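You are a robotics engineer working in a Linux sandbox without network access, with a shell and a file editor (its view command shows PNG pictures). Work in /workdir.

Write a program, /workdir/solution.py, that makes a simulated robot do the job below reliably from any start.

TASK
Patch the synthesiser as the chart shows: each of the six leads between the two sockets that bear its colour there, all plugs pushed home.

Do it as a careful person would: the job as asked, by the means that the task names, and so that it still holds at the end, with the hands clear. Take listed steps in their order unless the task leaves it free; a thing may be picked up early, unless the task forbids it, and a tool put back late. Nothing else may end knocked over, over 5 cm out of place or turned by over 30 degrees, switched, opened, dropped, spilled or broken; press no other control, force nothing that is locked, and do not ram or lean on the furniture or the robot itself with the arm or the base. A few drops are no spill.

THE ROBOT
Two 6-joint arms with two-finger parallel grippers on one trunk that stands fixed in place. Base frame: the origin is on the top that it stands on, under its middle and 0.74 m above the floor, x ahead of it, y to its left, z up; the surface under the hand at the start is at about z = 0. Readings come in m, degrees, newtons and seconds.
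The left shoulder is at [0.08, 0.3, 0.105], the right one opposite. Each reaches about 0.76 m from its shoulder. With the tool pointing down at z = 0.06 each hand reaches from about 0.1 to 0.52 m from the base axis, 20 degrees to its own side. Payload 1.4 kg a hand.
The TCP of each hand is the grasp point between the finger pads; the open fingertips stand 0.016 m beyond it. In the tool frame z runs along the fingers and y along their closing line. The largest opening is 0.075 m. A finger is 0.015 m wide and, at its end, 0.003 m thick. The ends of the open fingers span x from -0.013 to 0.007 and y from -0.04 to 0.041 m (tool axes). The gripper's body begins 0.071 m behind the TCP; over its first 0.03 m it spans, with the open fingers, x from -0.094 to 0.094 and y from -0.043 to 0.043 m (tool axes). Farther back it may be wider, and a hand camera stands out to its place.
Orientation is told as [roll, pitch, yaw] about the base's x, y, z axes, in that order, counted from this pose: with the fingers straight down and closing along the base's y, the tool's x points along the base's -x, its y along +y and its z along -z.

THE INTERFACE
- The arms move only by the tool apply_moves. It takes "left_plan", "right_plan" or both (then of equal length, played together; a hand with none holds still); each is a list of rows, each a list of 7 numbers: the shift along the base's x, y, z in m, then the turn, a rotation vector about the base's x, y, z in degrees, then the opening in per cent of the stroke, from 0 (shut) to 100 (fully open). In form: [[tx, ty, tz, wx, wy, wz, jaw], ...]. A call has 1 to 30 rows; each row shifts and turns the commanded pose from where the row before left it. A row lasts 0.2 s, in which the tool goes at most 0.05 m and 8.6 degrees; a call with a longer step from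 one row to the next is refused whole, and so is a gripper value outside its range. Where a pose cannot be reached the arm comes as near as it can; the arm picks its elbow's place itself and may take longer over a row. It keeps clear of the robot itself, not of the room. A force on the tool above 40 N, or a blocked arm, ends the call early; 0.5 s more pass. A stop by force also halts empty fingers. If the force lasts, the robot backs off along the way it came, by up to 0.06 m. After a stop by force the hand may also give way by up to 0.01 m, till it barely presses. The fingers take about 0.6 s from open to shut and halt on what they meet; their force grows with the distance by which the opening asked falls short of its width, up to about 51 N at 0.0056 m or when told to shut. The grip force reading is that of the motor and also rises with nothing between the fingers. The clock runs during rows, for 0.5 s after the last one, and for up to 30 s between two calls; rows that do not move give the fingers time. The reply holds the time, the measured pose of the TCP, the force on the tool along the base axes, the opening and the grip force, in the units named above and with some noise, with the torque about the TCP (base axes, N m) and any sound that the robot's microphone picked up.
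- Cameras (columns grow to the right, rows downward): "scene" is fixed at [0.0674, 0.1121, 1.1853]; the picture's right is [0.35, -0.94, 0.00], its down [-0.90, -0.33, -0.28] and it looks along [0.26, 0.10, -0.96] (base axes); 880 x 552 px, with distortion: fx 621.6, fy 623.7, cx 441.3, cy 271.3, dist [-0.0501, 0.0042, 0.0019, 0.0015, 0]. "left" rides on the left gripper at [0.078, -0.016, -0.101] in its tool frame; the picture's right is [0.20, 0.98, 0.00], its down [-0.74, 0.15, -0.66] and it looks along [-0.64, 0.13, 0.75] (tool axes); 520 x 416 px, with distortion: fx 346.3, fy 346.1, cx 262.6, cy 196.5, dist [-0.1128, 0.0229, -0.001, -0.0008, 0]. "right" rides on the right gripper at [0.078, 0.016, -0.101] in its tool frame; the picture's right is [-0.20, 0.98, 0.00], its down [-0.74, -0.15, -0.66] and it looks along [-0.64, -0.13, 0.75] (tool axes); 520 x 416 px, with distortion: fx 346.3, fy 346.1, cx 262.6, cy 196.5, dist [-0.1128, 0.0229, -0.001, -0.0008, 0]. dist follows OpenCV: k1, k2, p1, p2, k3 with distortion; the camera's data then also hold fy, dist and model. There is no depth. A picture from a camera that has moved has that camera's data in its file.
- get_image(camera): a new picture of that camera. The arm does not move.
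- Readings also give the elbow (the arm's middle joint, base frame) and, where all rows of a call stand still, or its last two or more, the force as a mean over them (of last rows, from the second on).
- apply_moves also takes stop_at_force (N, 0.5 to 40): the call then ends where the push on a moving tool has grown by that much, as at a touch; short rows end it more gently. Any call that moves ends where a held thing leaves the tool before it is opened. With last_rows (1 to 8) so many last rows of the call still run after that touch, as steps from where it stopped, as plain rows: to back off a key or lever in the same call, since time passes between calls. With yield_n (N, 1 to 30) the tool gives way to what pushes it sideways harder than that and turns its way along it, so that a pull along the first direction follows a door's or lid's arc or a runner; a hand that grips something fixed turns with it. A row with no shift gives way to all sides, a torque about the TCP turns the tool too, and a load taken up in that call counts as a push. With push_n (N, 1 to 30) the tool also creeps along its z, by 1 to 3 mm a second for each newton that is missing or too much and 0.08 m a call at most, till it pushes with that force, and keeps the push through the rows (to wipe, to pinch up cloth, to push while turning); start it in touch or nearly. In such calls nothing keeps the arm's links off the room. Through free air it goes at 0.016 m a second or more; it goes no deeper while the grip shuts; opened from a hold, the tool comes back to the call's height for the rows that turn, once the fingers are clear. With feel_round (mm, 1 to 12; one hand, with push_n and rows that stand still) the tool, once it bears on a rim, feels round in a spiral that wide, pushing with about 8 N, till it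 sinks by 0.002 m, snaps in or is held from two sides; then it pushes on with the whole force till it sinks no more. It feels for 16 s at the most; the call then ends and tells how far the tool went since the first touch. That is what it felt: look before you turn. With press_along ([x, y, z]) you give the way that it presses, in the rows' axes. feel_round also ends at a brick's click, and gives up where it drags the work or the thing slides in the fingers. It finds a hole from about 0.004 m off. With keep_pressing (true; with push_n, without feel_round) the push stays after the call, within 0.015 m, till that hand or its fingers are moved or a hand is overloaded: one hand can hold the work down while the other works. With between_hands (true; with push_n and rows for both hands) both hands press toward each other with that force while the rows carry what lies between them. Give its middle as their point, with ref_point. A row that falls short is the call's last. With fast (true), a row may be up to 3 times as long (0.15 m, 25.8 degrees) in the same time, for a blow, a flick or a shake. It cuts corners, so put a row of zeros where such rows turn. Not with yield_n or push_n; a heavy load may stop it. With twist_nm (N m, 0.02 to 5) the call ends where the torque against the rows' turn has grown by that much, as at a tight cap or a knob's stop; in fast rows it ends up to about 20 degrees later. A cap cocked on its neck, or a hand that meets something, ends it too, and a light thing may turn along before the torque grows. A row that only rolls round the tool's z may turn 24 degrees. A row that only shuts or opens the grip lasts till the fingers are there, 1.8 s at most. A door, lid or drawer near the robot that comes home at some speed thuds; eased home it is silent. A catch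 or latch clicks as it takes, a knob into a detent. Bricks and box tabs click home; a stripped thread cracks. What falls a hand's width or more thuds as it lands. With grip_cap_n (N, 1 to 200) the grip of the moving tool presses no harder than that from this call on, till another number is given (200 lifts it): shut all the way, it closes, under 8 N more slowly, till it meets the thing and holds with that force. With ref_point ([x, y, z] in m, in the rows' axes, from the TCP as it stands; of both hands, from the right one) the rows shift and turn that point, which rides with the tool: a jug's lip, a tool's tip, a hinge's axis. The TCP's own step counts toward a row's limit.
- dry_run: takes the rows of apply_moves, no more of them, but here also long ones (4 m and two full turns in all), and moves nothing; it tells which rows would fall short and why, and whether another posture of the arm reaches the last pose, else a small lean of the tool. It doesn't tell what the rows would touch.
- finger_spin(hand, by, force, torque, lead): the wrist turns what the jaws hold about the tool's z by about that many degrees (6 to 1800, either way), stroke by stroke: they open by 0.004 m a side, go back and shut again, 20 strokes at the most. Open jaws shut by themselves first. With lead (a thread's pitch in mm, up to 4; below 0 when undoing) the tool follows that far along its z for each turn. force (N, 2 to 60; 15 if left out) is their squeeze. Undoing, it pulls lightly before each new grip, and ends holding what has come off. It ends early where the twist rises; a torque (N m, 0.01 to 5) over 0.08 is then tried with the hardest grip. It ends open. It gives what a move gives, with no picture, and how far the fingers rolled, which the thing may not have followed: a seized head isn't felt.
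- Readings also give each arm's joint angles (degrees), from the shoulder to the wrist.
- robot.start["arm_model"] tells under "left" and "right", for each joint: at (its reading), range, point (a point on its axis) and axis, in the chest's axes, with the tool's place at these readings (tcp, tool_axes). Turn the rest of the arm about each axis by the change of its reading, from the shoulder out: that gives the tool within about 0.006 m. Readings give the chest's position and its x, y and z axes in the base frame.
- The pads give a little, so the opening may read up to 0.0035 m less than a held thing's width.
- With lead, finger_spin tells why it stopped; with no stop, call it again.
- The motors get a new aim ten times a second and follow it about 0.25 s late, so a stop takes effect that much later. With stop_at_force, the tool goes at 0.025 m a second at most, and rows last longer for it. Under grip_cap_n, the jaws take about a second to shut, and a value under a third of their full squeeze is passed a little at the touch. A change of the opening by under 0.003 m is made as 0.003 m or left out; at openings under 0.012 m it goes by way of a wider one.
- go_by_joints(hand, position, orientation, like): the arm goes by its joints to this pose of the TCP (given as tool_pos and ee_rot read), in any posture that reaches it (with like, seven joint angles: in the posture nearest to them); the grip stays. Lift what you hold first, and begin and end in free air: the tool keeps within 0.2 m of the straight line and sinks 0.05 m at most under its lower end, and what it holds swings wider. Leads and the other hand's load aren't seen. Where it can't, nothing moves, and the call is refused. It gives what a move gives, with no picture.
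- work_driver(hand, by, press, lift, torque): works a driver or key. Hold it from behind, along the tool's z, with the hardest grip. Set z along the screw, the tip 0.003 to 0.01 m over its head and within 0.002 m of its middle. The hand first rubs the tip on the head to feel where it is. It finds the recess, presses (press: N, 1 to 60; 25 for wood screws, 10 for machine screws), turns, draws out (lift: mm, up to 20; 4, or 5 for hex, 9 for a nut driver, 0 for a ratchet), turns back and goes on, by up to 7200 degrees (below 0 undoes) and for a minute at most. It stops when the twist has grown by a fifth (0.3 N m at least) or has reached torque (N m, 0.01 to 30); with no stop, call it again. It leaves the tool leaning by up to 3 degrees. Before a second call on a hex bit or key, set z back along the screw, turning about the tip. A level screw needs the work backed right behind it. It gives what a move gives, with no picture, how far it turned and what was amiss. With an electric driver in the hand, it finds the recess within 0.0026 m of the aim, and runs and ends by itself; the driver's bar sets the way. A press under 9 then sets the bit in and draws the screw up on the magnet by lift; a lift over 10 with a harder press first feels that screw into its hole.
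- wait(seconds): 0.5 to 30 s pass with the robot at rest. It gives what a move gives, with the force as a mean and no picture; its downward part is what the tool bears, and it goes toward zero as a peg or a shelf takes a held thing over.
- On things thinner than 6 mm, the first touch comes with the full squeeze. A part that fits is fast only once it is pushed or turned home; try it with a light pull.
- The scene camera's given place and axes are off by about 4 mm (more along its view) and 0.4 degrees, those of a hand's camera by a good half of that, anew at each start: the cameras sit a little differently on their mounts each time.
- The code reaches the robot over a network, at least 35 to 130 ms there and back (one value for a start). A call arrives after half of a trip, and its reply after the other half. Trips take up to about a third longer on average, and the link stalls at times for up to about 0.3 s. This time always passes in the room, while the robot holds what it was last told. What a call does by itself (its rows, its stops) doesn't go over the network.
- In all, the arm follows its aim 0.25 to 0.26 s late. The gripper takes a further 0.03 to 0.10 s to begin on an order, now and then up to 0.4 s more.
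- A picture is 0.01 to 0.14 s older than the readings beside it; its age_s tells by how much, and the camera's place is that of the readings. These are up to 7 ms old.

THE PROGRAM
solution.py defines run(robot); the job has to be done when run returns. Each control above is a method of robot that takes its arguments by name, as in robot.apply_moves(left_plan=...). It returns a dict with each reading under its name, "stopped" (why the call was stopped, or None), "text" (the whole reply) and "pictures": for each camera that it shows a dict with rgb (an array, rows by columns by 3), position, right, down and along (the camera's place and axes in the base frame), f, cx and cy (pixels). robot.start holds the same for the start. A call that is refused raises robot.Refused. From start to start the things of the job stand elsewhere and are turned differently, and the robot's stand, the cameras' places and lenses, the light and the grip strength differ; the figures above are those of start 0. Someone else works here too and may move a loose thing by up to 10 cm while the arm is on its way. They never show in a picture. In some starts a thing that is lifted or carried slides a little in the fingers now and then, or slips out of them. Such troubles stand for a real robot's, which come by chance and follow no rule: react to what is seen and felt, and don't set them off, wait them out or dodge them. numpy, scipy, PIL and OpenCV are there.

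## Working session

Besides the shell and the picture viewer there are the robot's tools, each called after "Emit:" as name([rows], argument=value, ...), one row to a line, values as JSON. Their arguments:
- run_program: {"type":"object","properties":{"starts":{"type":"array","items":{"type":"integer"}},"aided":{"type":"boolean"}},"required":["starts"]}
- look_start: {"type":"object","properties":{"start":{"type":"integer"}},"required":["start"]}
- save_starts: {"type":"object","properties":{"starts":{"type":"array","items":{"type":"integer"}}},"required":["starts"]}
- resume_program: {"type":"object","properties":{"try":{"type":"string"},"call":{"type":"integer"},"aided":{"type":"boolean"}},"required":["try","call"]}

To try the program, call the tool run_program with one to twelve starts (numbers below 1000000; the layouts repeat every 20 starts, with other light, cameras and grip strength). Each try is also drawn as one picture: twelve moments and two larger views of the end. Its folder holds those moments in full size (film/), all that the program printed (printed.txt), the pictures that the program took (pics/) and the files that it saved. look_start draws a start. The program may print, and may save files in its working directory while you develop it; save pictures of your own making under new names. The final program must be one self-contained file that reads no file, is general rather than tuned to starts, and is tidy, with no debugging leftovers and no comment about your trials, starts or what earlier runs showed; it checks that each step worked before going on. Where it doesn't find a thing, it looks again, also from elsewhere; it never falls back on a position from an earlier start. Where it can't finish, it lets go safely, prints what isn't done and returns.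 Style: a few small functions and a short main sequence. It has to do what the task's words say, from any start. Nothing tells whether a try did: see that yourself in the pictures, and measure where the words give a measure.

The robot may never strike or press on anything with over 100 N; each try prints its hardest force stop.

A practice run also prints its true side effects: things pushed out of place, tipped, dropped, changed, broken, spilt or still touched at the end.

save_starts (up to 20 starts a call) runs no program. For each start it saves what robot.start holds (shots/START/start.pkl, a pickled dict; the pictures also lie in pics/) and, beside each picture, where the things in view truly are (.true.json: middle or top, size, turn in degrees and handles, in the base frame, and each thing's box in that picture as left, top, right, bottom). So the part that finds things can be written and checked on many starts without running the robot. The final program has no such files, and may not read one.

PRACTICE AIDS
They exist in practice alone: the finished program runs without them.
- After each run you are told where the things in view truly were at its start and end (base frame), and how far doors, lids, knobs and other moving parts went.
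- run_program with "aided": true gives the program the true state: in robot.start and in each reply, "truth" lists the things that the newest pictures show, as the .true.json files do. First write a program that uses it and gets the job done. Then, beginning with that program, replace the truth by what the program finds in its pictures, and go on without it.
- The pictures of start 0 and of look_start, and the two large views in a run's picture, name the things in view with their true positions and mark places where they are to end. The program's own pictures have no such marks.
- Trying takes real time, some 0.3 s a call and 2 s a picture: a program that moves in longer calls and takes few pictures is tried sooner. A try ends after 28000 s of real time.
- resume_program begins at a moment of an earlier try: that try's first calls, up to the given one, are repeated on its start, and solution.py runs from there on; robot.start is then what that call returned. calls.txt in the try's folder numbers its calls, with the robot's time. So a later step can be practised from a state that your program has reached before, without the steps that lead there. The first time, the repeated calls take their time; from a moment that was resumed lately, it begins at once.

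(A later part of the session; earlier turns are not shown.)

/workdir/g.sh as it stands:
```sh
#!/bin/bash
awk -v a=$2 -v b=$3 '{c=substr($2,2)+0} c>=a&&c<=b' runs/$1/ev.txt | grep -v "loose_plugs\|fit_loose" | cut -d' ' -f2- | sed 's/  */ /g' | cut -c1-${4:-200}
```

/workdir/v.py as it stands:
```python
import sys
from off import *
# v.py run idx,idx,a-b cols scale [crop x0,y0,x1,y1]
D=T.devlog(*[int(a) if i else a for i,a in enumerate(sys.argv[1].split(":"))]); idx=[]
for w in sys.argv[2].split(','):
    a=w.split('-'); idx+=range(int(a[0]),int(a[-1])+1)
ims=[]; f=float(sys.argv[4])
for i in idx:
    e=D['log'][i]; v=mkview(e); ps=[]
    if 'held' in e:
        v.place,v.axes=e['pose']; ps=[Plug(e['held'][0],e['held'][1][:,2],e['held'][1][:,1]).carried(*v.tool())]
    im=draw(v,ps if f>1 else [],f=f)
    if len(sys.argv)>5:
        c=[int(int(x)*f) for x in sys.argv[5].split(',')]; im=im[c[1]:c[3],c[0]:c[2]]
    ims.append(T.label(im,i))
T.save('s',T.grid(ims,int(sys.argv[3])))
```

Emit:
run_program(starts=[208,216,223,224,225,226,231,235,237,238,221,233], aided=true)

```text
start 208: the program ran to its end; ended at 1753 s after 834 calls; force stops 0; side effects: none; picture: runs/061_start208/film.png
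truly, at the start (base frame, m): red lead middle [0.55, -0.231, 0.004]; red plug middle [0.442, -0.244, 0.006], turned 105.0 degrees; red plug middle [0.453, -0.278, 0.007], turned 107.0 degrees; yellow lead middle [0.31, 0.45, 0.012]; blue lead middle [0.45, -0.272, 0.003]; blue plug middle [0.342, -0.272, 0.006], turned 98.0 degrees; blue plug middle [0.347, -0.306, 0.006], turned 99.0 degrees; green lead middle [0.31, 0.38, 0.012]; green plug middle [0.203, 0.363, 0.015], turned 90.0 degrees; purple lead middle [0.6, -0.446, 0.003]; purple plug middle [0.512, -0.382, 0.006], turned 64.0 degrees; purple plug middle [0.496, -0.414, 0.006], turned 63.0 degrees; orange lead middle [0.31, -0.08, 0.012]; orange plug middle [0.203, -0.063, 0.015], turned 90.0 degrees; orange plug middle [0.203, -0.097, 0.015], turned 90.0 degrees; patch tempo knob middle [0.399, 0.255, 0.068], turned to 60.0 degrees (shut 0.0, open 270.0)
truly, at the end (base frame, m): red lead middle [0.41, 0.237, 0.091]; red plug middle [0.355, 0.208, 0.072], turned -102.0 degrees; red plug middle [0.355, 0.254, 0.072], turned 169.0 degrees; yellow lead middle [0.389, 0.183, 0.093]; yellow plug middle [0.319, 0.254, 0.072], turned 74.0 degrees; yellow plug middle [0.355, 0.116, 0.072], turned -131.0 degrees; blue lead middle [0.384, 0.142, 0.094]; blue plug middle [0.355, 0.07, 0.072], turned -47.0 degrees; blue plug middle [0.319, 0.208, 0.073], turned -27.0 degrees; green lead middle [0.357, 0.109, 0.104]; green plug middle [0.283, 0.162, 0.072], turned 53.0 degrees; green plug middle [0.319, 0.07, 0.072], turned -116.0 degrees; purple lead middle [0.31, 0.054, 0.091]; purple plug middle [0.319, 0.024, 0.072], turned 146.0 degrees; purple plug middle [0.319, 0.116, 0.072], turned -21.0 degrees; orange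 lead middle [0.354, 0.041, 0.145]
truly, parts that move: patch tempo knob turns from 0 (shut) to 270 (open) degrees: 60 at the start, 60 to 60 on the way, 60 at the end; patch tune knob turns from 0 (shut) to 270 (open) degrees: 91 at the start, 91 to 91 on the way, 91 at the end; patch rate knob turns from 0 (shut) to 270 (open) degrees: 122 at the start, 122 to 122 on the way, 122 at the end; patch volume knob turns from 0 (shut) to 270 (open) degrees: 215 at the start, 215 to 215 on the way, 215 at the end; patch decay knob turns from 0 (shut) to 270 (open) degrees: 153 at the start, 153 to 153 on the way, 153 at the end; patch tone knob turns from 0 (shut) to 270 (open) degrees: 184 at the start, 184 to 184 on the way, 184 at the end
plugged 12 views 211 calls 834 real 3624

start 216: the program ran to its end; ended at 2285 s after 1137 calls; force stops 0; side effects: none; picture: runs/061_start216/film.png
truly, at the start (base frame, m): red lead middle [0.545, -0.299, 0.003]; red plug middle [0.436, -0.293, 0.006], turned 96.0 degrees; red plug middle [0.44, -0.327, 0.006], turned 96.0 degrees; yellow lead middle [0.36, 0.4, 0.012]; yellow plug middle [0.253, 0.417, 0.015], turned 90.0 degrees; yellow plug middle [0.253, 0.383, 0.015], turned 90.0 degrees; blue lead middle [0.644, -0.352, 0.003]; blue plug middle [0.536, -0.371, 0.006], turned 110.0 degrees; blue plug middle [0.549, -0.404, 0.006], turned 108.0 degrees; green lead middle [0.36, 0.33, 0.012]; green plug middle [0.253, 0.347, 0.015], turned 90.0 degrees; green plug middle [0.253, 0.313, 0.015], turned 90.0 degrees; purple lead middle [0.523, -0.403, 0.003]; purple plug middle [0.417, -0.381, 0.006], turned 87.0 degrees; purple plug middle [0.415, -0.416, 0.006], turned 87.0 degrees; orange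 lead middle [0.36, -0.13, 0.012]
truly, at the end (base frame, m): red lead middle [0.445, 0.145, 0.082]; red plug middle [0.405, 0.158, 0.072], turned -154.0 degrees; red plug middle [0.405, 0.203, 0.072], turned 150.0 degrees; yellow lead middle [0.445, 0.148, 0.103]; yellow plug middle [0.369, 0.203, 0.072], turned 67.0 degrees; yellow plug middle [0.406, 0.066, 0.072], turned 157.0 degrees; blue lead middle [0.375, 0.062, 0.081]; blue plug middle [0.406, 0.019, 0.072], turned 116.0 degrees; blue plug middle [0.369, 0.157, 0.072], turned -30.0 degrees; green lead middle [0.385, 0.049, 0.094]; green plug middle [0.333, 0.111, 0.072], turned 47.0 degrees; green plug middle [0.37, 0.019, 0.072], turned -87.0 degrees; purple lead middle [0.427, 0.013, 0.102]; purple plug middle [0.37, -0.027, 0.072], turned -123.0 degrees; purple plug middle [0.37, 0.065, 0.072], turned -113.0 degrees; orange lead middle [0.386, 0.001, 0.096]
truly, parts that move: patch volume knob turns from 0 (shut) to 270 (open) degrees: 215 at the start, 215 to 215 on the way, 215 at the end; patch tone knob turns from 0 (shut) to 270 (open) degrees: 184 at the start, 184 to 184 on the way, 184 at the end; patch decay knob turns from 0 (shut) to 270 (open) degrees: 153 at the start, 153 to 153 on the way, 153 at the end; patch tune knob turns from 0 (shut) to 270 (open) degrees: 91 at the start, 91 to 91 on the way, 91 at the end; patch rate knob turns from 0 (shut) to 270 (open) degrees: 122 at the start, 122 to 122.2 on the way, 122.2 at the end; patch tempo knob turns from 0 (shut) to 270 (open) degrees: 60 at the start, 60 to 60 on the way, 60 at the end
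[254s v28] Lead between sockets (0, 0) and (1, 0): the plug does not lie as it seemed to.
[1611s v207] Lead between sockets (5, 0) and (4, 2): the pin did not go into the socket.
[1812s v232] Lead between sockets (5, 0) and (4, 2): the left hand cannot reach [ 0.4   -0.222  0.046].
[1998s v254] Lead between sockets (3, 1) and (5, 1): the plug does not lie as it seemed to.
plugged 12 views 284 calls 1137 real 4777

start 223: the program ran to its end; ended at 1723 s after 794 calls; force stops 2, the hardest at 40 N; side effects: none; picture: runs/061_start223/film.png
truly, at the start (base frame, m): red lead middle [0.469, -0.249, 0.003]; red plug middle [0.36, -0.244, 0.006], turned 97.0 degrees; red plug middle [0.364, -0.279, 0.006], turned 97.0 degrees; yellow lead middle [0.31, 0.45, 0.012]; yellow plug middle [0.203, 0.467, 0.015], turned 90.0 degrees; yellow plug middle [0.203, 0.433, 0.015], turned 90.0 degrees; blue lead middle [0.499, -0.32, 0.003]; blue plug middle [0.391, -0.316, 0.006], turned 97.0 degrees; blue plug middle [0.395, -0.351, 0.006], turned 97.0 degrees; green lead middle [0.31, 0.38, 0.012]; green plug middle [0.203, 0.397, 0.015], turned 90.0 degrees; green plug middle [0.203, 0.363, 0.015], turned 90.0 degrees; purple lead middle [0.511, -0.45, 0.003]; purple plug middle [0.419, -0.392, 0.006], turned 67.0 degrees; purple plug middle [0.406, -0.425, 0.006], turned 67.0 degrees; orange lead middle [0.31, -0.08, 0.012]
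truly, at the end (base frame, m): red lead middle [0.42, 0.233, 0.087]; red plug middle [0.355, 0.208, 0.072], turned 79.0 degrees; red plug middle [0.355, 0.254, 0.072], turned 165.0 degrees; yellow lead middle [0.392, 0.187, 0.106]; yellow plug middle [0.355, 0.116, 0.072], turned 42.0 degrees; yellow plug middle [0.319, 0.254, 0.072], turned 72.0 degrees; blue lead middle [0.387, 0.155, 0.108]; blue plug middle [0.319, 0.208, 0.072], turned -110.0 degrees; blue plug middle [0.355, 0.07, 0.072], turned 135.0 degrees; green lead middle [0.345, 0.123, 0.104]; green plug middle [0.283, 0.162, 0.072], turned 56.0 degrees; green plug middle [0.319, 0.07, 0.073], turned 64.0 degrees; purple lead middle [0.308, 0.053, 0.077]; purple plug middle [0.319, 0.024, 0.072], turned 140.0 degrees; purple plug middle [0.319, 0.116, 0.072], turned -21.0 degrees; orange lead middle [0.333, 0.052, 0.084]
plugged 12 views 195 calls 794 real 3440

start 224: the program ran to its end; ended at 1786 s after 791 calls; force stops 0; side effects: none; picture: runs/061_start224/film.png
truly, at the start (base frame, m): red lead middle [0.48, -0.266, 0.003]; red plug middle [0.373, -0.249, 0.006], turned 90.0 degrees; red plug middle [0.373, -0.284, 0.006], turned 90.0 degrees; yellow lead middle [0.296, 0.446, 0.012]; yellow plug middle [0.189, 0.462, 0.015], turned 91.0 degrees; yellow plug middle [0.189, 0.427, 0.015], turned 91.0 degrees; blue lead middle [0.526, -0.317, 0.003]; blue plug middle [0.418, -0.315, 0.006], turned 98.0 degrees; blue plug middle [0.423, -0.35, 0.006], turned 98.0 degrees; green lead middle [0.297, 0.376, 0.012]; green plug middle [0.19, 0.392, 0.015], turned 91.0 degrees; green plug middle [0.19, 0.357, 0.015], turned 91.0 degrees; purple lead middle [0.422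, -0.478, 0.003]; purple plug middle [0.337, -0.411, 0.006], turned 61.0 degrees; purple plug middle [0.32, -0.441, 0.006], turned 61.0 degrees; orange lead middle [0.302, -0.084, 0.012]
truly, at the end (base frame, m): red lead middle [0.403, 0.225, 0.083]; red plug middle [0.344, 0.204, 0.072], turned -6.0 degrees; red plug middle [0.343, 0.25, 0.072], turned 162.0 degrees; yellow lead middle [0.391, 0.186, 0.095]; yellow plug middle [0.307, 0.249, 0.072], turned 71.0 degrees; yellow plug middle [0.345, 0.112, 0.072], turned 61.0 degrees; blue lead middle [0.373, 0.151, 0.103]; blue plug middle [0.308, 0.203, 0.072], turned -114.0 degrees; blue plug middle [0.345, 0.066, 0.072], turned 134.0 degrees; green lead middle [0.348, 0.106, 0.112]; green plug middle [0.272, 0.157, 0.072], turned 54.0 degrees; green plug middle [0.309, 0.065, 0.072], turned -116.0 degrees; purple lead middle [0.295, 0.047, 0.085]; purple plug middle [0.31, 0.019, 0.072], turned 145.0 degrees; purple plug middle [0.309, 0.111, 0.072], turned -22.0 degrees; orange lead middle [0.342, 0.04, 0.153]
plugged 12 views 187 calls 791 real 3516

start 225: the program ran to its end; ended at 1739 s after 828 calls; force stops 0; side effects: none; picture: runs/061_start225/film.png
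truly, at the start (base frame, m): red lead middle [0.553, -0.196, 0.003]; red plug middle [0.445, -0.187, 0.006], turned 94.0 degrees; red plug middle [0.448, -0.222, 0.006], turned 94.0 degrees; yellow lead middle [0.336, 0.5, 0.012]; yellow plug middle [0.229, 0.518, 0.015], turned 90.0 degrees; yellow plug middle [0.229, 0.483, 0.015], turned 90.0 degrees; blue lead middle [0.638, -0.283, 0.003]; blue plug middle [0.535, -0.25, 0.006], turned 81.0 degrees; blue plug middle [0.53, -0.285, 0.006], turned 81.0 degrees; green lead middle [0.336, 0.43, 0.012]; green plug middle [0.229, 0.448, 0.015], turned 90.0 degrees; green plug middle [0.228, 0.413, 0.015], turned 90.0 degrees; purple lead middle [0.47, -0.391, 0.003]; purple plug middle [0.391, -0.317, 0.006], turned 56.0 degrees; purple plug middle [0.372, -0.346, 0.006], turned 56.0 degrees; orange lead middle [0.333, -0.03, 0.012]
truly, at the end (base frame, m): red lead middle [0.442, 0.281, 0.085]; red plug middle [0.379, 0.304, 0.072], turned 179.0 degrees; red plug middle [0.379, 0.258, 0.072], turned 172.0 degrees; yellow lead middle [0.415, 0.244, 0.108]; yellow plug middle [0.379, 0.166, 0.072], turned -16.0 degrees; yellow plug middle [0.343, 0.304, 0.072], turned 84.0 degrees; blue lead middle [0.401, 0.208, 0.103]; blue plug middle [0.343, 0.258, 0.072], turned -102.0 degrees; blue plug middle [0.378, 0.121, 0.072], turned 153.0 degrees; green lead middle [0.391, 0.172, 0.101]; green plug middle [0.306, 0.213, 0.072], turned 68.0 degrees; green plug middle [0.342, 0.12, 0.072], turned -127.0 degrees; purple lead middle [0.399, 0.114, 0.114]; purple plug middle [0.342, 0.166, 0.072], turned -116.0 degrees; purple plug middle [0.341, 0.074, 0.072], turned 154.0 degrees; orange lead middle [0.386, 0.14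, 0.116]
plugged 12 views 220 calls 828 real 3394

start 226: the program ran to its end; ended at 1758 s after 824 calls; force stops 0; side effects: none; picture: runs/061_start226/film.png
truly, at the start (base frame, m): red lead middle [0.607, -0.076, 0.003]; red plug middle [0.5, -0.095, 0.006], turned 109.0 degrees; red plug middle [0.511, -0.128, 0.006], turned 109.0 degrees; yellow lead middle [0.36, 0.6, 0.012]; yellow plug middle [0.253, 0.617, 0.015], turned 90.0 degrees; yellow plug middle [0.253, 0.583, 0.015], turned 90.0 degrees; blue lead middle [0.504, -0.15, 0.003]; blue plug middle [0.41, -0.093, 0.006], turned 86.0 degrees; blue plug middle [0.408, -0.128, 0.006], turned 86.0 degrees; green lead middle [0.36, 0.53, 0.012]; green plug middle [0.253, 0.547, 0.015], turned 90.0 degrees; green plug middle [0.253, 0.513, 0.015], turned 90.0 degrees; purple lead middle [0.633, -0.281, 0.003]; purple plug middle [0.527, -0.257, 0.006], turned 86.0 degrees; purple plug middle [0.525, -0.292, 0.006], turned 86.0 degrees; orange lead middle [0.36, 0.07, 0.012]
truly, at the end (base frame, m): red lead middle [0.47, 0.392, 0.09]; red plug middle [0.405, 0.405, 0.072], turned -165.0 degrees; red plug middle [0.405, 0.359, 0.072], turned -87.0 degrees; yellow lead middle [0.437, 0.358, 0.098]; yellow plug middle [0.369, 0.404, 0.072], turned 105.0 degrees; yellow plug middle [0.406, 0.267, 0.072], turned -6.0 degrees; blue lead middle [0.435, 0.31, 0.112]; blue plug middle [0.406, 0.221, 0.072], turned 174.0 degrees; blue plug middle [0.369, 0.358, 0.072], turned 126.0 degrees; green lead middle [0.383, 0.232, 0.086]; green plug middle [0.334, 0.312, 0.072], turned 76.0 degrees; green plug middle [0.37, 0.221, 0.072], turned -108.0 degrees; purple lead middle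 [0.424, 0.235, 0.118]; purple plug middle [0.369, 0.266, 0.072], turned -96.0 degrees; purple plug middle [0.37, 0.175, 0.072], turned 156.0 degrees; orange lead middle [0.412, 0.23, 0.12]
plugged 12 views 192 calls 824 real 3597

start 231: the program ran to its end; ended at 1717 s after 763 calls; force stops 0; side effects: none; picture: runs/061_start231/film.png
truly, at the start (base frame, m): red lead middle [0.539, -0.195, 0.003]; red plug middle [0.43, -0.202, 0.006], turned 103.0 degrees; red plug middle [0.438, -0.236, 0.006], turned 103.0 degrees; yellow lead middle [0.306, 0.495, 0.012]; blue lead middle [0.427, -0.306, 0.004]; blue plug middle [0.349, -0.231, 0.006], turned 58.0 degrees; blue plug middle [0.326, -0.265, 0.006], turned 57.0 degrees; green lead middle [0.305, 0.425, 0.012]; purple lead middle [0.44, -0.31, 0.005]; purple plug middle [0.328, -0.315, 0.007], turned 103.0 degrees; purple plug middle [0.342, -0.349, 0.006], turned 101.0 degrees; orange lead middle [0.3, -0.035, 0.012]; orange plug middle [0.193, -0.016, 0.015], turned 89.0 degrees; orange plug middle [0.193, -0.051, 0.015], turned 89.0 degrees; patch tempo knob middle [0.392, 0.299, 0.068], turned to 60.0 degrees (shut 0.0, open 270.0); patch tune knob middle [0.392, 0.253, 0.068], turned to 91.0 degrees (shut 0.0, open 270.0)
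truly, at the end (base frame, m): red lead middle [0.409, 0.265, 0.089]; red plug middle [0.347, 0.253, 0.072], turned -12.0 degrees; red plug middle [0.348, 0.299, 0.072], turned 171.0 degrees; yellow lead middle [0.38, 0.248, 0.093]; yellow plug middle [0.347, 0.162, 0.072], turned -17.0 degrees; yellow plug middle [0.312, 0.3, 0.072], turned 85.0 degrees; blue lead middle [0.377, 0.197, 0.106]; blue plug middle [0.311, 0.253, 0.072], turned -107.0 degrees; blue plug middle [0.346, 0.115, 0.072], turned 154.0 degrees; green lead middle [0.354, 0.152, 0.103]; green plug middle [0.31, 0.115, 0.072], turned 71.0 degrees; green plug middle [0.275, 0.208, 0.072], turned 59.0 degrees; purple lead middle [0.371, 0.114, 0.123]; purple plug middle [0.31, 0.161, 0.072], turned 110.0 degrees; purple plug middle [0.309, 0.07, 0.072], turned 63.0 degrees; orange lead middle [0.353, 0.124, 0.112]
truly, parts that move: patch tempo knob turns from 0 (shut) to 270 (open) degrees: 60 at the start, 60 to 60 on the way, 60 at the end; patch tune knob turns from 0 (shut) to 270 (open) degrees: 91 at the start, 91 to 91 on the way, 91 at the end; patch rate knob turns from 0 (shut) to 270 (open) degrees: 122 at the start, 122 to 122 on the way, 122 at the end; patch decay knob turns from 0 (shut) to 270 (open) degrees: 153 at the start, 153 to 153 on the way, 153 at the end; patch tone knob turns from 0 (shut) to 270 (open) degrees: 184 at the start, 184 to 184 on the way, 184 at the end; patch volume knob turns from 0 (shut) to 270 (open) degrees: 215 at the start, 215 to 215 on the way, 215 at the end
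plugged 12 views 191 calls 763 real 3315

start 235: the program ran to its end; ended at 2505 s after 1342 calls; force stops 0; side effects: none; picture: runs/061_start235/film.png
truly, at the start (base frame, m): red lead middle [0.569, -0.237, 0.003]; red plug middle [0.472, -0.193, 0.006], turned 81.0 degrees; red plug middle [0.459, -0.229, 0.006], turned 75.0 degrees; yellow lead middle [0.36, 0.5, 0.012]; yellow plug middle [0.253, 0.517, 0.015], turned 90.0 degrees; yellow plug middle [0.253, 0.483, 0.015], turned 90.0 degrees; blue lead middle [0.605, -0.276, 0.017]; blue plug middle [0.499, -0.294, 0.007], turned -172.0 degrees; blue plug middle [0.508, -0.317, 0.006], turned -170.0 degrees; green lead middle [0.36, 0.43, 0.012]; green plug middle [0.253, 0.447, 0.015], turned 90.0 degrees; green plug middle [0.253, 0.413, 0.015], turned 90.0 degrees; purple lead middle [0.519, -0.347, 0.003]; purple plug middle [0.41, -0.344, 0.006], turned 98.0 degrees; purple plug middle [0.415, -0.378, 0.006], turned 98.0 degrees; orange lead middle [0.36, -0.03, 0.012]
truly, at the end (base frame, m): red lead middle [0.475, 0.285, 0.11]; red plug middle [0.411, 0.256, 0.072], turned 26.0 degrees; red plug middle [0.41, 0.302, 0.072], turned 172.0 degrees; yellow lead middle [0.388, 0.215, 0.082]; yellow plug middle [0.374, 0.302, 0.072], turned 80.0 degrees; yellow plug middle [0.411, 0.164, 0.072], turned 156.0 degrees; blue lead middle [0.438, 0.204, 0.098]; blue plug middle [0.41, 0.118, 0.072], turned -111.0 degrees; blue plug middle [0.375, 0.256, 0.072], turned 167.0 degrees; green lead middle [0.413, 0.159, 0.103]; green plug middle [0.339, 0.21, 0.072], turned 70.0 degrees; green plug middle [0.375, 0.118, 0.072], turned -120.0 degrees; purple lead middle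 [0.359, 0.102, 0.077]; purple plug middle [0.375, 0.072, 0.072], turned 158.0 degrees; purple plug middle [0.375, 0.164, 0.072], turned -23.0 degrees; orange lead middle [0.411, 0.122, 0.136]
truly, parts that move: patch volume knob turns from 0 (shut) to 270 (open) degrees: 215 at the start, 215 to 215 on the way, 215 at the end; patch tone knob turns from 0 (shut) to 270 (open) degrees: 184 at the start, 184 to 184 on the way, 184 at the end; patch decay knob turns from 0 (shut) to 270 (open) degrees: 153 at the start, 153 to 153 on the way, 153 at the end; patch tune knob turns from 0 (shut) to 270 (open) degrees: 91 at the start, 91 to 91 on the way, 91 at the end; patch tempo knob turns from 0 (shut) to 270 (open) degrees: 60 at the start, 60 to 60 on the way, 60 at the end
[1271s v114] Lead between sockets (0, 1) and (3, 0): the pin did not go into the socket.
plugged 12 views 259 calls 1342 real 4926

start 237: the program ran to its end; ended at 1852 s after 828 calls; force stops 2, the hardest at 40 N; side effects: none; picture: runs/061_start237/film.png
truly, at the start (base frame, m): red lead middle [0.58, -0.238, 0.003]; red plug middle [0.48, -0.195, 0.006], turned 78.0 degrees; red plug middle [0.472, -0.232, 0.006], turned 75.0 degrees; yellow lead middle [0.334, 0.499, 0.012]; blue lead middle [0.61, -0.266, 0.005]; blue plug middle [0.5, -0.267, 0.006], turned 99.0 degrees; blue plug middle [0.51, -0.3, 0.006], turned 97.0 degrees; green lead middle [0.336, 0.429, 0.012]; green plug middle [0.229, 0.409, 0.015], turned 91.0 degrees; purple lead middle [0.621, -0.323, 0.004]; purple plug middle [0.523, -0.365, 0.006], turned 123.0 degrees; purple plug middle [0.538, -0.397, 0.006], turned 124.0 degrees; orange lead middle [0.346, -0.031, 0.012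]; orange plug middle [0.238, -0.016, 0.015], turned 91.0 degrees; orange plug middle [0.239, -0.051, 0.015], turned 91.0 degrees; patch tempo knob middle [0.427, 0.306, 0.068], turned to 60.0 degrees (shut 0.0, open 270.0)
truly, at the end (base frame, m): red lead middle [0.444, 0.297, 0.105]; red plug middle [0.384, 0.258, 0.072], turned -5.0 degrees; red plug middle [0.383, 0.304, 0.072], turned -180.0 degrees; yellow lead middle [0.411, 0.236, 0.099]; yellow plug middle [0.347, 0.303, 0.072], turned 89.0 degrees; yellow plug middle [0.386, 0.166, 0.072], turned -113.0 degrees; blue lead middle [0.416, 0.204, 0.104]; blue plug middle [0.348, 0.257, 0.072], turned -14.0 degrees; blue plug middle [0.387, 0.121, 0.072], turned 154.0 degrees; green lead middle [0.378, 0.177, 0.108]; green plug middle [0.313, 0.211, 0.072], turned 73.0 degrees; green plug middle [0.351, 0.119, 0.072], turned -28.0 degrees; purple lead middle [0.379, 0.092, 0.111]; purple plug middle [0.35, 0.165, 0.072], turned 150.0 degrees; purple plug middle [0.352, 0.074, 0.072], turned 67.0 degrees; orange lead middle [0.392, 0.135, 0.116]
truly, parts that move: patch tempo knob turns from 0 (shut) to 270 (open) degrees: 60 at the start, 60 to 60 on the way, 60 at the end; patch rate knob turns from 0 (shut) to 270 (open) degrees: 122 at the start, 122 to 122 on the way, 122 at the end; patch tone knob turns from 0 (shut) to 270 (open) degrees: 184 at the start, 184 to 184 on the way, 184 at the end; patch volume knob turns from 0 (shut) to 270 (open) degrees: 215 at the start, 215 to 215 on the way, 215 at the end; patch decay knob turns from 0 (shut) to 270 (open) degrees: 153 at the start, 153 to 153 on the way, 153 at the end; patch tune knob turns from 0 (shut) to 270 (open) degrees: 91 at the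 start, 91 to 91 on the way, 91 at the end
[999s v116] Lead between sockets (2, 2) and (4, 1): the plug does not lie as it seemed to.
[1582s v173] Lead between sockets (3, 1) and (5, 1): the right arm stopped short.
plugged 12 views 203 calls 828 real 3478

start 238: the program ran to its end; ended at 1811 s after 804 calls; force stops 0; side effects: none; picture: runs/061_start238/film.png
truly, at the start (base frame, m): red lead middle [0.491, -0.19, 0.003]; red plug middle [0.383, -0.188, 0.006], turned 98.0 degrees; red plug middle [0.388, -0.223, 0.006], turned 98.0 degrees; yellow lead middle [0.339, 0.502, 0.012]; yellow plug middle [0.232, 0.517, 0.015], turned 91.0 degrees; yellow plug middle [0.232, 0.482, 0.015], turned 91.0 degrees; blue lead middle [0.581, -0.237, 0.003]; blue plug middle [0.474, -0.258, 0.006], turned 111.0 degrees; blue plug middle [0.487, -0.291, 0.006], turned 111.0 degrees; green lead middle [0.34, 0.432, 0.012]; green plug middle [0.233, 0.447, 0.015], turned 91.0 degrees; green plug middle [0.233, 0.412, 0.015], turned 91.0 degrees; purple lead middle [0.603, -0.427, 0.003]; purple plug middle [0.515, -0.363, 0.006], turned 63.0 degrees; purple plug middle [0.5, -0.394, 0.006], turned 63.0 degrees; orange plug middle [0.241, -0.013, 0.015], turned 91.0 degrees
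truly, at the end (base frame, m): red lead middle [0.453, 0.287, 0.086]; red plug middle [0.388, 0.307, 0.072], turned 180.0 degrees; red plug middle [0.389, 0.261, 0.072], turned 169.0 degrees; yellow lead middle [0.418, 0.23, 0.097]; yellow plug middle [0.352, 0.306, 0.072], turned 92.0 degrees; yellow plug middle [0.391, 0.169, 0.072], turned -114.0 degrees; blue lead middle [0.423, 0.211, 0.105]; blue plug middle [0.391, 0.123, 0.072], turned 159.0 degrees; blue plug middle [0.353, 0.26, 0.072], turned 166.0 degrees; green lead middle [0.394, 0.166, 0.114]; green plug middle [0.355, 0.122, 0.072], turned 62.0 degrees; green plug middle [0.318, 0.213, 0.072], turned 69.0 degrees; purple lead middle [0.416, 0.13, 0.102]; purple plug middle [0.355, 0.168, 0.072], turned -25.0 degrees; purple plug middle [0.356, 0.076, 0.072], turned 156.0 degrees; orange lead middle [0.34, 0.085, 0.081]
truly, parts that move: patch volume knob turns from 0 (shut) to 270 (open) degrees: 215 at the start, 215 to 215 on the way, 215 at the end; patch tone knob turns from 0 (shut) to 270 (open) degrees: 184 at the start, 184 to 184 on the way, 184 at the end; patch decay knob turns from 0 (shut) to 270 (open) degrees: 153 at the start, 153 to 153 on the way, 153 at the end; patch tune knob turns from 0 (shut) to 270 (open) degrees: 91 at the start, 91 to 91 on the way, 91 at the end; patch tempo knob turns from 0 (shut) to 270 (open) degrees: 60 at the start, 60 to 60 on the way, 60 at the end
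plugged 12 views 181 calls 804 real 3552

start 221: the program ran to its end; ended at 1739 s after 742 calls; force stops 0; side effects: none; picture: runs/061_start221/film.png
truly, at the start (base frame, m): red lead middle [0.455, -0.26, 0.003]; red plug middle [0.347, -0.247, 0.006], turned 92.0 degrees; red plug middle [0.349, -0.282, 0.006], turned 92.0 degrees; yellow lead middle [0.304, 0.45, 0.012]; yellow plug middle [0.197, 0.469, 0.015], turned 89.0 degrees; yellow plug middle [0.196, 0.434, 0.015], turned 89.0 degrees; blue lead middle [0.556, -0.326, 0.003]; blue plug middle [0.449, -0.307, 0.006], turned 89.0 degrees; blue plug middle [0.449, -0.342, 0.006], turned 89.0 degrees; green lead middle [0.303, 0.38, 0.012]; green plug middle [0.196, 0.399, 0.015], turned 89.0 degrees; green plug middle [0.195, 0.364, 0.015], turned 89.0 degrees; purple lead middle [0.498, -0.416, 0.003]; purple plug middle [0.39, -0.399, 0.006], turned 91.0 degrees; purple plug middle [0.391, -0.434, 0.006], turned 91.0 degrees; orange plug middle [0.188, -0.061, 0.015], turned 89.0 degrees
truly, at the end (base frame, m): red lead middle [0.408, 0.234, 0.086]; red plug middle [0.344, 0.207, 0.072], turned 30.0 degrees; red plug middle [0.345, 0.253, 0.072], turned 159.0 degrees; yellow lead middle [0.359, 0.177, 0.093]; yellow plug middle [0.309, 0.254, 0.072], turned 73.0 degrees; yellow plug middle [0.342, 0.116, 0.072], turned -122.0 degrees; blue lead middle [0.375, 0.15, 0.111]; blue plug middle [0.341, 0.07, 0.072], turned 136.0 degrees; blue plug middle [0.308, 0.208, 0.072], turned 67.0 degrees; green lead middle [0.341, 0.122, 0.103]; green plug middle [0.271, 0.163, 0.072], turned 53.0 degrees; green plug middle [0.305, 0.07, 0.072], turned -119.0 degrees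; purple lead middle [0.311, 0.046, 0.095]; purple plug middle [0.305, 0.024, 0.072], turned 145.0 degrees; purple plug middle [0.306, 0.116, 0.072], turned -24.0 degrees; orange lead middle [0.314, 0.028, 0.08]
truly, parts that move: patch volume knob turns from 0 (shut) to 270 (open) degrees: 215 at the start, 215 to 215 on the way, 215 at the end; patch tone knob turns from 0 (shut) to 270 (open) degrees: 184 at the start, 184 to 184 on the way, 184 at the end; patch decay knob turns from 0 (shut) to 270 (open) degrees: 153 at the start, 153 to 153 on the way, 153 at the end; patch rate knob turns from 0 (shut) to 270 (open) degrees: 122 at the start, 122 to 122 on the way, 122 at the end; patch tempo knob turns from 0 (shut) to 270 (open) degrees: 60 at the start, 60 to 60 on the way, 60 at the end; patch tune knob turns from 0 (shut) to 270 (open) degrees: 91 at the start, 91 to 91 on the way, 91 at the end
plugged 12 views 181 calls 742 real 3388

start 233: the program ran to its end; ended at 1818 s after 841 calls; force stops 1, the hardest at 40 N; side effects: none; picture: runs/061_start233/film.png
truly, at the start (base frame, m): red lead middle [0.476, -0.109, 0.003]; red plug middle [0.37, -0.085, 0.006], turned 87.0 degrees; red plug middle [0.368, -0.12, 0.006], turned 87.0 degrees; yellow lead middle [0.31, 0.6, 0.012]; yellow plug middle [0.203, 0.617, 0.015], turned 90.0 degrees; yellow plug middle [0.203, 0.583, 0.015], turned 90.0 degrees; blue lead middle [0.534, -0.193, 0.003]; blue plug middle [0.43, -0.161, 0.006], turned 86.0 degrees; blue plug middle [0.425, -0.196, 0.006], turned 82.0 degrees; green lead middle [0.31, 0.53, 0.012]; green plug middle [0.203, 0.547, 0.015], turned 90.0 degrees; green plug middle [0.203, 0.513, 0.015],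 turned 90.0 degrees; purple lead middle [0.583, -0.231, 0.004]; purple plug middle [0.477, -0.255, 0.006], turned 112.0 degrees; purple plug middle [0.491, -0.289, 0.006], turned 112.0 degrees; orange lead middle [0.31, 0.07, 0.012]
truly, at the end (base frame, m): red lead middle [0.411, 0.389, 0.078]; red plug middle [0.355, 0.405, 0.072], turned -161.0 degrees; red plug middle [0.355, 0.359, 0.072], turned -174.0 degrees; yellow lead middle [0.394, 0.355, 0.088]; yellow plug middle [0.319, 0.405, 0.072], turned 109.0 degrees; yellow plug middle [0.355, 0.267, 0.072], turned -13.0 degrees; blue lead middle [0.379, 0.313, 0.097]; blue plug middle [0.319, 0.359, 0.072], turned 9.0 degrees; blue plug middle [0.355, 0.221, 0.072], turned 170.0 degrees; green lead middle [0.367, 0.273, 0.097]; green plug middle [0.283, 0.313, 0.072], turned 77.0 degrees; green plug middle [0.319, 0.22, 0.072], turned -115.0 degrees; purple lead middle [0.374, 0.237, 0.104]; purple plug middle [0.319, 0.267, 0.072], turned -97.0 degrees; purple plug middle [0.319, 0.175, 0.072], turned 153.0 degrees; orange lead middle [0.36, 0.239, 0.11]
[611s v64] Lead between sockets (0, 1) and (3, 0): the plug slipped out.
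plugged 12 views 219 calls 841 real 3628
```

```bash
cd /workdir && cp solution.py old8/solution_061_dev.py && mkdir -p old9 && cp p1_arm.py p2_see.py p3_plan.py p4_job.py dev.py old9/ && python3 sum.py 061 | cut -c1-300 | grep -v '^$' | awk 'length($0)>150 || /start/' | head -70
```

```text
## 061_start208
c327 blue: v82[314 -177 23] h-113 d6 Ra114 M122 lw148...-1.0|(-1.1,0.3)....-0.5|(-0.8,0.3)....-0.5|(-0.9,-0.0)...-4.6 push5 s-1.1 g2.0 => (11) 898/1874
c751 purple: v193[275 -228 14] h-113 d4 v193lL(-2,7,1)t2m.52 v194lL(2,-0,-2)t11m.53 La-45 M126 v195rH(9,3,8)t10m.90....-1.5|(-2.9,0.4)....-4.5 push10 s0.0 g1.5 => (31) 1737/3612
## 061_start216
c587 orange: v148[256 -116 18] h-180 d-3 La100 M229 v152lH(8,-0,-5)t2m.86 IN_PLACE NO SEEK True [367.3 89.4 61] IN_PLACE NO.....-2.22.2|b....2.6|(3.5,-3.1)....-0.8|(-2.2,0.6)....-3.9 push30! pull11-0.6|(1.4,11.5)???0.1|b.?..0.8|(-0.9,-2.5).?.?0.2|b.??-0.0|b??-3.90.1|(0.0,10.7).?..-0.0|(5.1,0.0).?.?-
    LAY left a22 at [238 9 30]c810 orange: v210[236 8 19] h7 d-3 La90 M210 v214lH(8,0,-3)t4m.84 lw121 IN_PLACE NO SEEK True [367.3 89.4 61]b....3.5|(2.7,-2.8)....-3.3 push6 s0.0 g0.5 => (50) 1770/3960
    LAY left a-55 at [238 -109 17]c911 orange: v235[222 -90 18] h-92 d-1 La-75 M133 v239lH(8,-0,-0)t2m.88.....-0.7|(-0.8,1.2)...-3.5 push4 s-0.3 g1.0 => (42) 1960/4264
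## 061_start221
## 061_start223
c629 purple: v160[418 -395 -0] h158 d2 Ra114 M394 v169lH(-0,-1,-9)t1m.95. CROSSED (5, 1)....-6.4 push4 <stopped in row 9 (left hand): the force on the too> g3.5 push11! g0.5 => (51) 1580/3208
## 061_start224
## 061_start225
## 061_start226
## 061_start231
c632 purple: v161[411 -224 12] h-63 d10 v161lL(-9,6,8)t10m.75 La-45l12 M271 v165rH(9,-0,-3)t8m.87 v167lH(8,-1,-8)t1m.97.....-6.0 push2 s-0.7 g1.5 => (51) 1583/3074
## 061_start233
   c250 yellow: v70[336 330 73] h-46 d-2 La-75 M198 lw119.....4.6|(4.7,-1.6)....-1.3|(-1.1,0.1)...-1.3|(-1.6,0.1)....-1.1|(2.0,-0.4)...-5.1 push4 s-5.3 g1.5 => (30) 812/1707
## 061_start235
c204 yellow: v57[414 550 15] h-108 d36 v57lL(-0,3,2)t34m.71 La45 M197 v59rH(2,0,0)t64m.77 v61lH(7,-1,-6)t2m.66bbbbb-0.0|bbbbb-6.8 push30! pull2-4.5|bbbbb-11.2 push30! pull2-6.2|bbbbb-12.6 push30! pull2-9.8|bbb-11.0 push30! pull2-10.6|bbbbb-12.8 push30! pull2-9.6|bbb-9.8 push30! pull2-9.6|bbbbb-12.9 
    LAY left a16 at [367 482 32]c725 yellow: v117[396 469 21] h45 d7 La-75 M207 IN_PLACE NO IN_PLACE NO SEEK True [375.9 186.8 60.9]b CROSSED (3, 0)b.b-1.7-1.0|(5.3,11.0)bbbb-4.5 push2 push7! g-0.5 => (30) 1450/3129
## 061_start237
    LAY right a122 at [365 -120 15]c704 purple: v176[349 -112 20] h-52 d-5 v176lL(-4,7,3)t11m.86 lw146 La-65 M218.....-5.0 push4 s-0.4 g1.5 => (51) 1728/3286
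## 061_start238
c593 orange: v139[363 -171 14] h-116 d5 lw v141lL(-2,9,2)t7m.76 lw154 La-55l12 M129 v143rH(2,3,10)t6m.90 lw154.....-5.7 push18 s0.0 g3.0 lw151 push11! g2.0 => (42) 1579/3191
```

View /workdir/runs/061_start235/film.png

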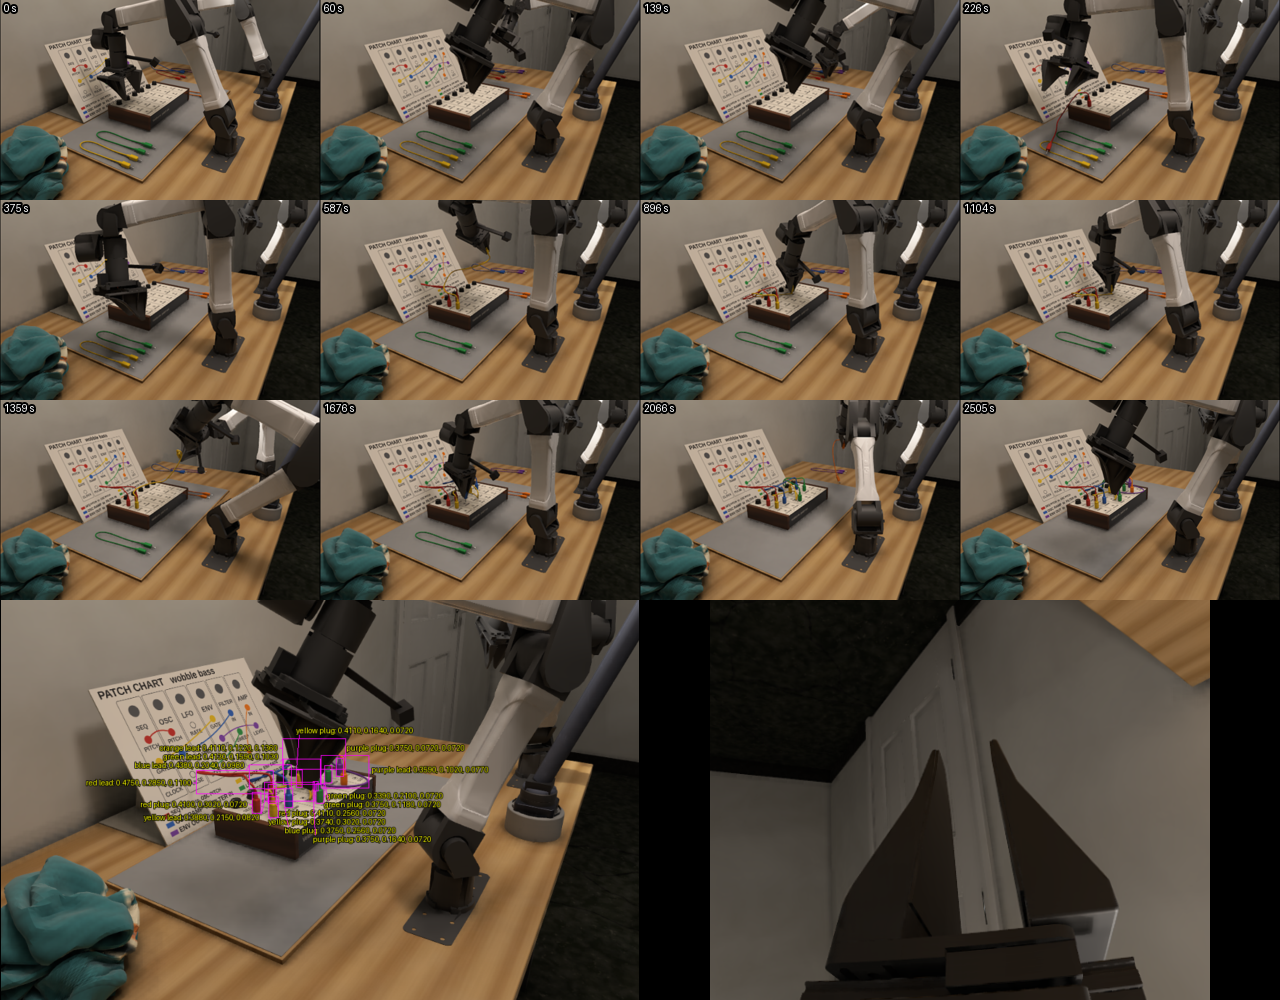

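```bash
cd /workdir && ./g.sh 061_start235 204 300 200 | head -60; python3 v.py 061_start235 56-67 4 0.6
```

```text
c204 v54 gap_under (0, 1) 2.0 T0
c204 v54 let_go 2.0
c204 v54 plug_in ===== yellow (0, 1)
c204 v54 ----- start yellow
c208 v56 measure ok [410. 551. 16.] h-65 d40
c212 v57 refit lL d[-0.4 3.1 2.3] t34 m0.71 [414. 550. 15.] h-108 d36 err[-8. 2. 3.] T79/244 q[ 28 33 -15 69 26 -85]
c214 v58 refit lL d[-0.5 -1.3 0.3] t7 m0.77 [412. 550. 15.] h-116 d38 err[-8. 1. 3.] T79/244 q[ 43 42 -24 73 -5 -69]
c217 v58 grip left w0.0109
c218 v58 take left a45 l0 w0.0109
c218 v58 best_meetings span197 [350. 150. 220.] h-103 d51 [350. 150. 220.] h-97 d52
c222 v59 refit rH d[1.6 0.2 0.5] t64 m0.77 [349. 153. 222.] h179 d26 err[-1. 0. 9.] T124/214 q[ 54 12 -12 39 10 -13]
c224 v60 refit rH d[-1.9 0.8 0.3] t1 m0.87 [350. 152. 220.] h-180 d26 err[-3. 2. 8.] T124/214 q[ 65 2 20 -3 -25 53]
c227 v60 grip right w0.0019
c233 v61 refit lH d[ 7.3 -1. -5.7] t2 m0.66 [349. 151. 233.] h-97 d50 err[ 0. -6. 10.] T146/-80 q[ -4 -36 33 35 -31 -23]
c235 v62 refit lH d[0.8 3.8 1.7] t1 m0.68 [345. 150. 232.] h-97 d49 err[ 1. -1. 11.] T146/-80 q[ -4 2 -8 77 -42 -1]
c238 v62 grip left w0.0111
c243 v63 held_plug T178/z128 yellow [-0.3 -0. -1. ] tip(3, 0)[-3.2 -1.2 28.6] sw1 BLIND
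c245 v64 held_plug T179/z109 yellow [-0.3 -0. -1. ] tip(3, 0)[-2.6 0. 10.1] sw-0 BLIND
c247 v65 held_plug T179/z106 yellow [-0.3 -0. -1. ] tip(3, 0)[-2.1 -0.7 7.2] sw-0 BLIND
c249 v66 held_plug T180/z105 yellow [-0.3 -0. -1. ] tip(3, 0)[-0.8 -2. 6.4] sw0 BLIND
c251 v67 held_plug T179/z103 yellow [-0.3 -0. -1. ] tip(3, 0)[-0.6 -2.5 4.6] sw0 BLIND
c253 v67 rock 14 5.1: -0.0/4 False
c254 v68 held_plug T177/z99 yellow [-0.3 -0. -1. ] tip(3, 0)[ 8.5 -4. -0.1] sw-0 PANEL BLIND
c257 v69 held_plug T178/z105 yellow [-0.3 -0. -1. ] tip(3, 0)[-1.8 2.7 5.8] sw-0 BLIND
c259 v70 held_plug T178/z106 yellow [-0.3 -0. -1. ] tip(3, 0)[-1.6 0.4 6.7] sw-0 BLIND
c261 v71 held_plug T179/z105 yellow [-0.3 -0. -1. ] tip(3, 0)[ 0.3 -0.8 6.6] sw0 BLIND
c263 v72 held_plug T179/z103 yellow [-0.3 -0. -1. ] tip(3, 0)[ 1.5 -1.3 3.9] sw0 BLIND
c265 v72 rock 14 3.8: -6.8/4 False
c295 v72 rock 19 -6.8: -13.1/10 -13.7/15 -14.2/13 -14.3/17 -14.1/20 -14.1/16 -13.7/20 -13.7/18 -13.2/18 -13.6/17 -13.9/16 -14.3/16 -14.3/16 -14.6/15 -14.5/15 -14.5/16 -14.4/18 -14.5/18 -14.3/19 -14.0/
c297 v72 rock -10 -14.3: -2.7/0 15.0/0 True
```

```bash
cd /workdir && sed -n 128,228p p4_job.py
```

```text
            visited.append(spot)
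            yield view
            for glimpse in itertools.islice(thick_spots(view, colour, self.synth), 2):
                if all(distance(glimpse[:2], other[:2]) > 0.05 for other in visited):
                    visited.append(glimpse)
                    yield from_top(glimpse * [1, 1, 0], 1)

    def find(self, colour):
        """The loose plug of this lead that is best to take, and the other loose plugs round it."""
        synth = self.synth
        for view in self.search(colour):
            seen = {lead: loose_plugs(view, lead, synth) for lead in synth.colours if self.wants(lead)}
            for lead, plugs in seen.items():
                if plugs and not self.anchor(lead):
                    self.last_seen.setdefault(lead, np.mean([plug.middle for plug in plugs], axis=0))
            around = {plug: [other for plugs in seen.values() for other in plugs if other is not plug]
                      for plug in seen[colour]}
            costs = {plug: best_pick(self.arms, synth, fixtures(synth, around[plug]), plug)[0] for plug in around}
            for guess in sorted(costs, key=costs.get):
                plug = self.measure(view, colour, guess)
                if plug:
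                    twins = [twin for twin in seen[colour] if twin is not guess and not self.anchor(colour)]
                    self.last_seen[colour] = (twins + [plug])[0].middle
                    return plug, around[guess]
        raise OutOfReach("no loose plug of this lead was found")

    def measure(self, first, colour, plug):
        """The plug's pose, with its height and slope, from a further view at a slant; None if no two views agree."""
        arm, synth = first.arm, self.synth

        def worth(side):
            eye = arm.camera_pose(*arm.view_pose(plug.middle + side * 0.17 + Z * 0.21, plug.middle))[0]
            ray = unit(eye - plug.middle)
            line = plug.middle + np.outer(np.arange(0.005, 0.1, 0.005), ray)
            hidden = (synth.ground(line - 0.01 * side) > line[:, 2] - 0.01).any() and plug.middle[2] < PANEL_Z
            return min(distance(ray, unit(first.place - plug.middle)), 0.6) - 0.4 * abs(ray @ plug.axis) - hidden

        sides = [turn(Z * swing) @ -arm.outward(plug.middle) for swing in (0, -45, 45, -90, 90)]
        for side in sorted(sides, key=worth, reverse=True)[:3]:
            second = self.look_at(arm, plug.middle, plug.middle + side * 0.17 + Z * 0.21)
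            anew = [seen for seen in loose_plugs(second, colour, synth) if distance(seen.middle, plug.middle) < 0.028]
            better, match = max((fit_loose_plug([first, second], colour, synth, guess) for guess in [plug] + anew),
                                key=lambda fit: fit[1])
            if match > 0.5:
                return better
            if anew:
                first, plug = second, anew[0]
        return None

    def close_look(self, colour, plug, arm, giver, first):
        """The plug's pose put right from where this hand is. It lies, or `giver` holds it out."""
        view = arm.look()
        if giver:
            view.hide_fingers(*giver.true_pose(), giver.width)
            pivot = giver.true_pose()[1][:, 1]
            freedom = (pivot, pivot, (0.3, 2)) if first else (pivot, plug.axis, (1, 2))
        else:
            freedom = Z, Z, (0.2, 0.6) if first else (0.4, 0.6)
        plug, match = refit(view, colour, self.synth, plug, *freedom)
        if match < 0.35:
            raise Trouble("the plug is not where it should be")
        if not giver and plug.axis[2] > 0:          # the pin of a lying plug never points upward
            return Plug(plug.middle, plug.axis * [1, 1, 0])
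        return plug

    def seize(self, colour, plug, arm, axes, grip, giver=None):
        """Measure the plug from two sides, close by, till it is where it was expected, and grip it."""
        synth, things, planned = self.synth, fixtures(self.synth), plug
        further, deeper = 0.0, 0.0 if grip in UPRIGHT_GRIPS else 0.004 * np.sign(grip[0])
        for _ in range(3):
            pose = first_look(arm, synth, things, plug.middle, axes, grip)
            for looks in range(4):
                arm.go(*pose)
                expected, plug = plug, self.close_look(colour, plug, arm, giver, not looks)
                middle = plug.middle + plug.axis * further + (plug.axis - axes[:, 2]) * grip[1]
                aligned = frame(plug.axis, axes[:, 0])
                poses = [gripping(plug.middle, aligned, grip, way) for way in (-0.004, 0.02)]
                if all(arm.slack(*pose) > 1 and clearance(synth, things, *pose, OPEN) > 0 for pose in poses):
                    middle, axes = plug.middle + plug.axis * further, aligned
                blocked = clearance(synth, things, *gripping(middle, axes, grip), OPEN) < 0
                if not giver and (blocked or distance(plug.axis, planned.axis) > 0.7):
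                    raise Trouble("the plug does not lie as it seemed to")
                pose = gripping(middle, axes, grip, 0.02)
                if looks and distance(plug.tip, expected.tip) < 0.005:
                    break
            arm.go(*gripping(middle, axes, grip, 0.008))
            arm.go(*gripping(middle - axes[:, 0] * deeper, axes, grip), 0.008)
            arm.hold = grip
            arm.grip(0)
            if holds(arm):
                return
            further += 0.0035 * (grip[1] > BODY_HALF and arm.width > 0.005)
            self.withdraw(arm, 0.03)
            arm.grip(OPEN)
        raise Trouble(f"the {arm.name} hand did not get hold of the plug")

    def withdraw(self, arm, by, upward=0.0):
        """Let go and back off along the fingers."""
        arm.grip(0.021)
        p, R = arm.true_pose()
        arm.aim = arm.read
```

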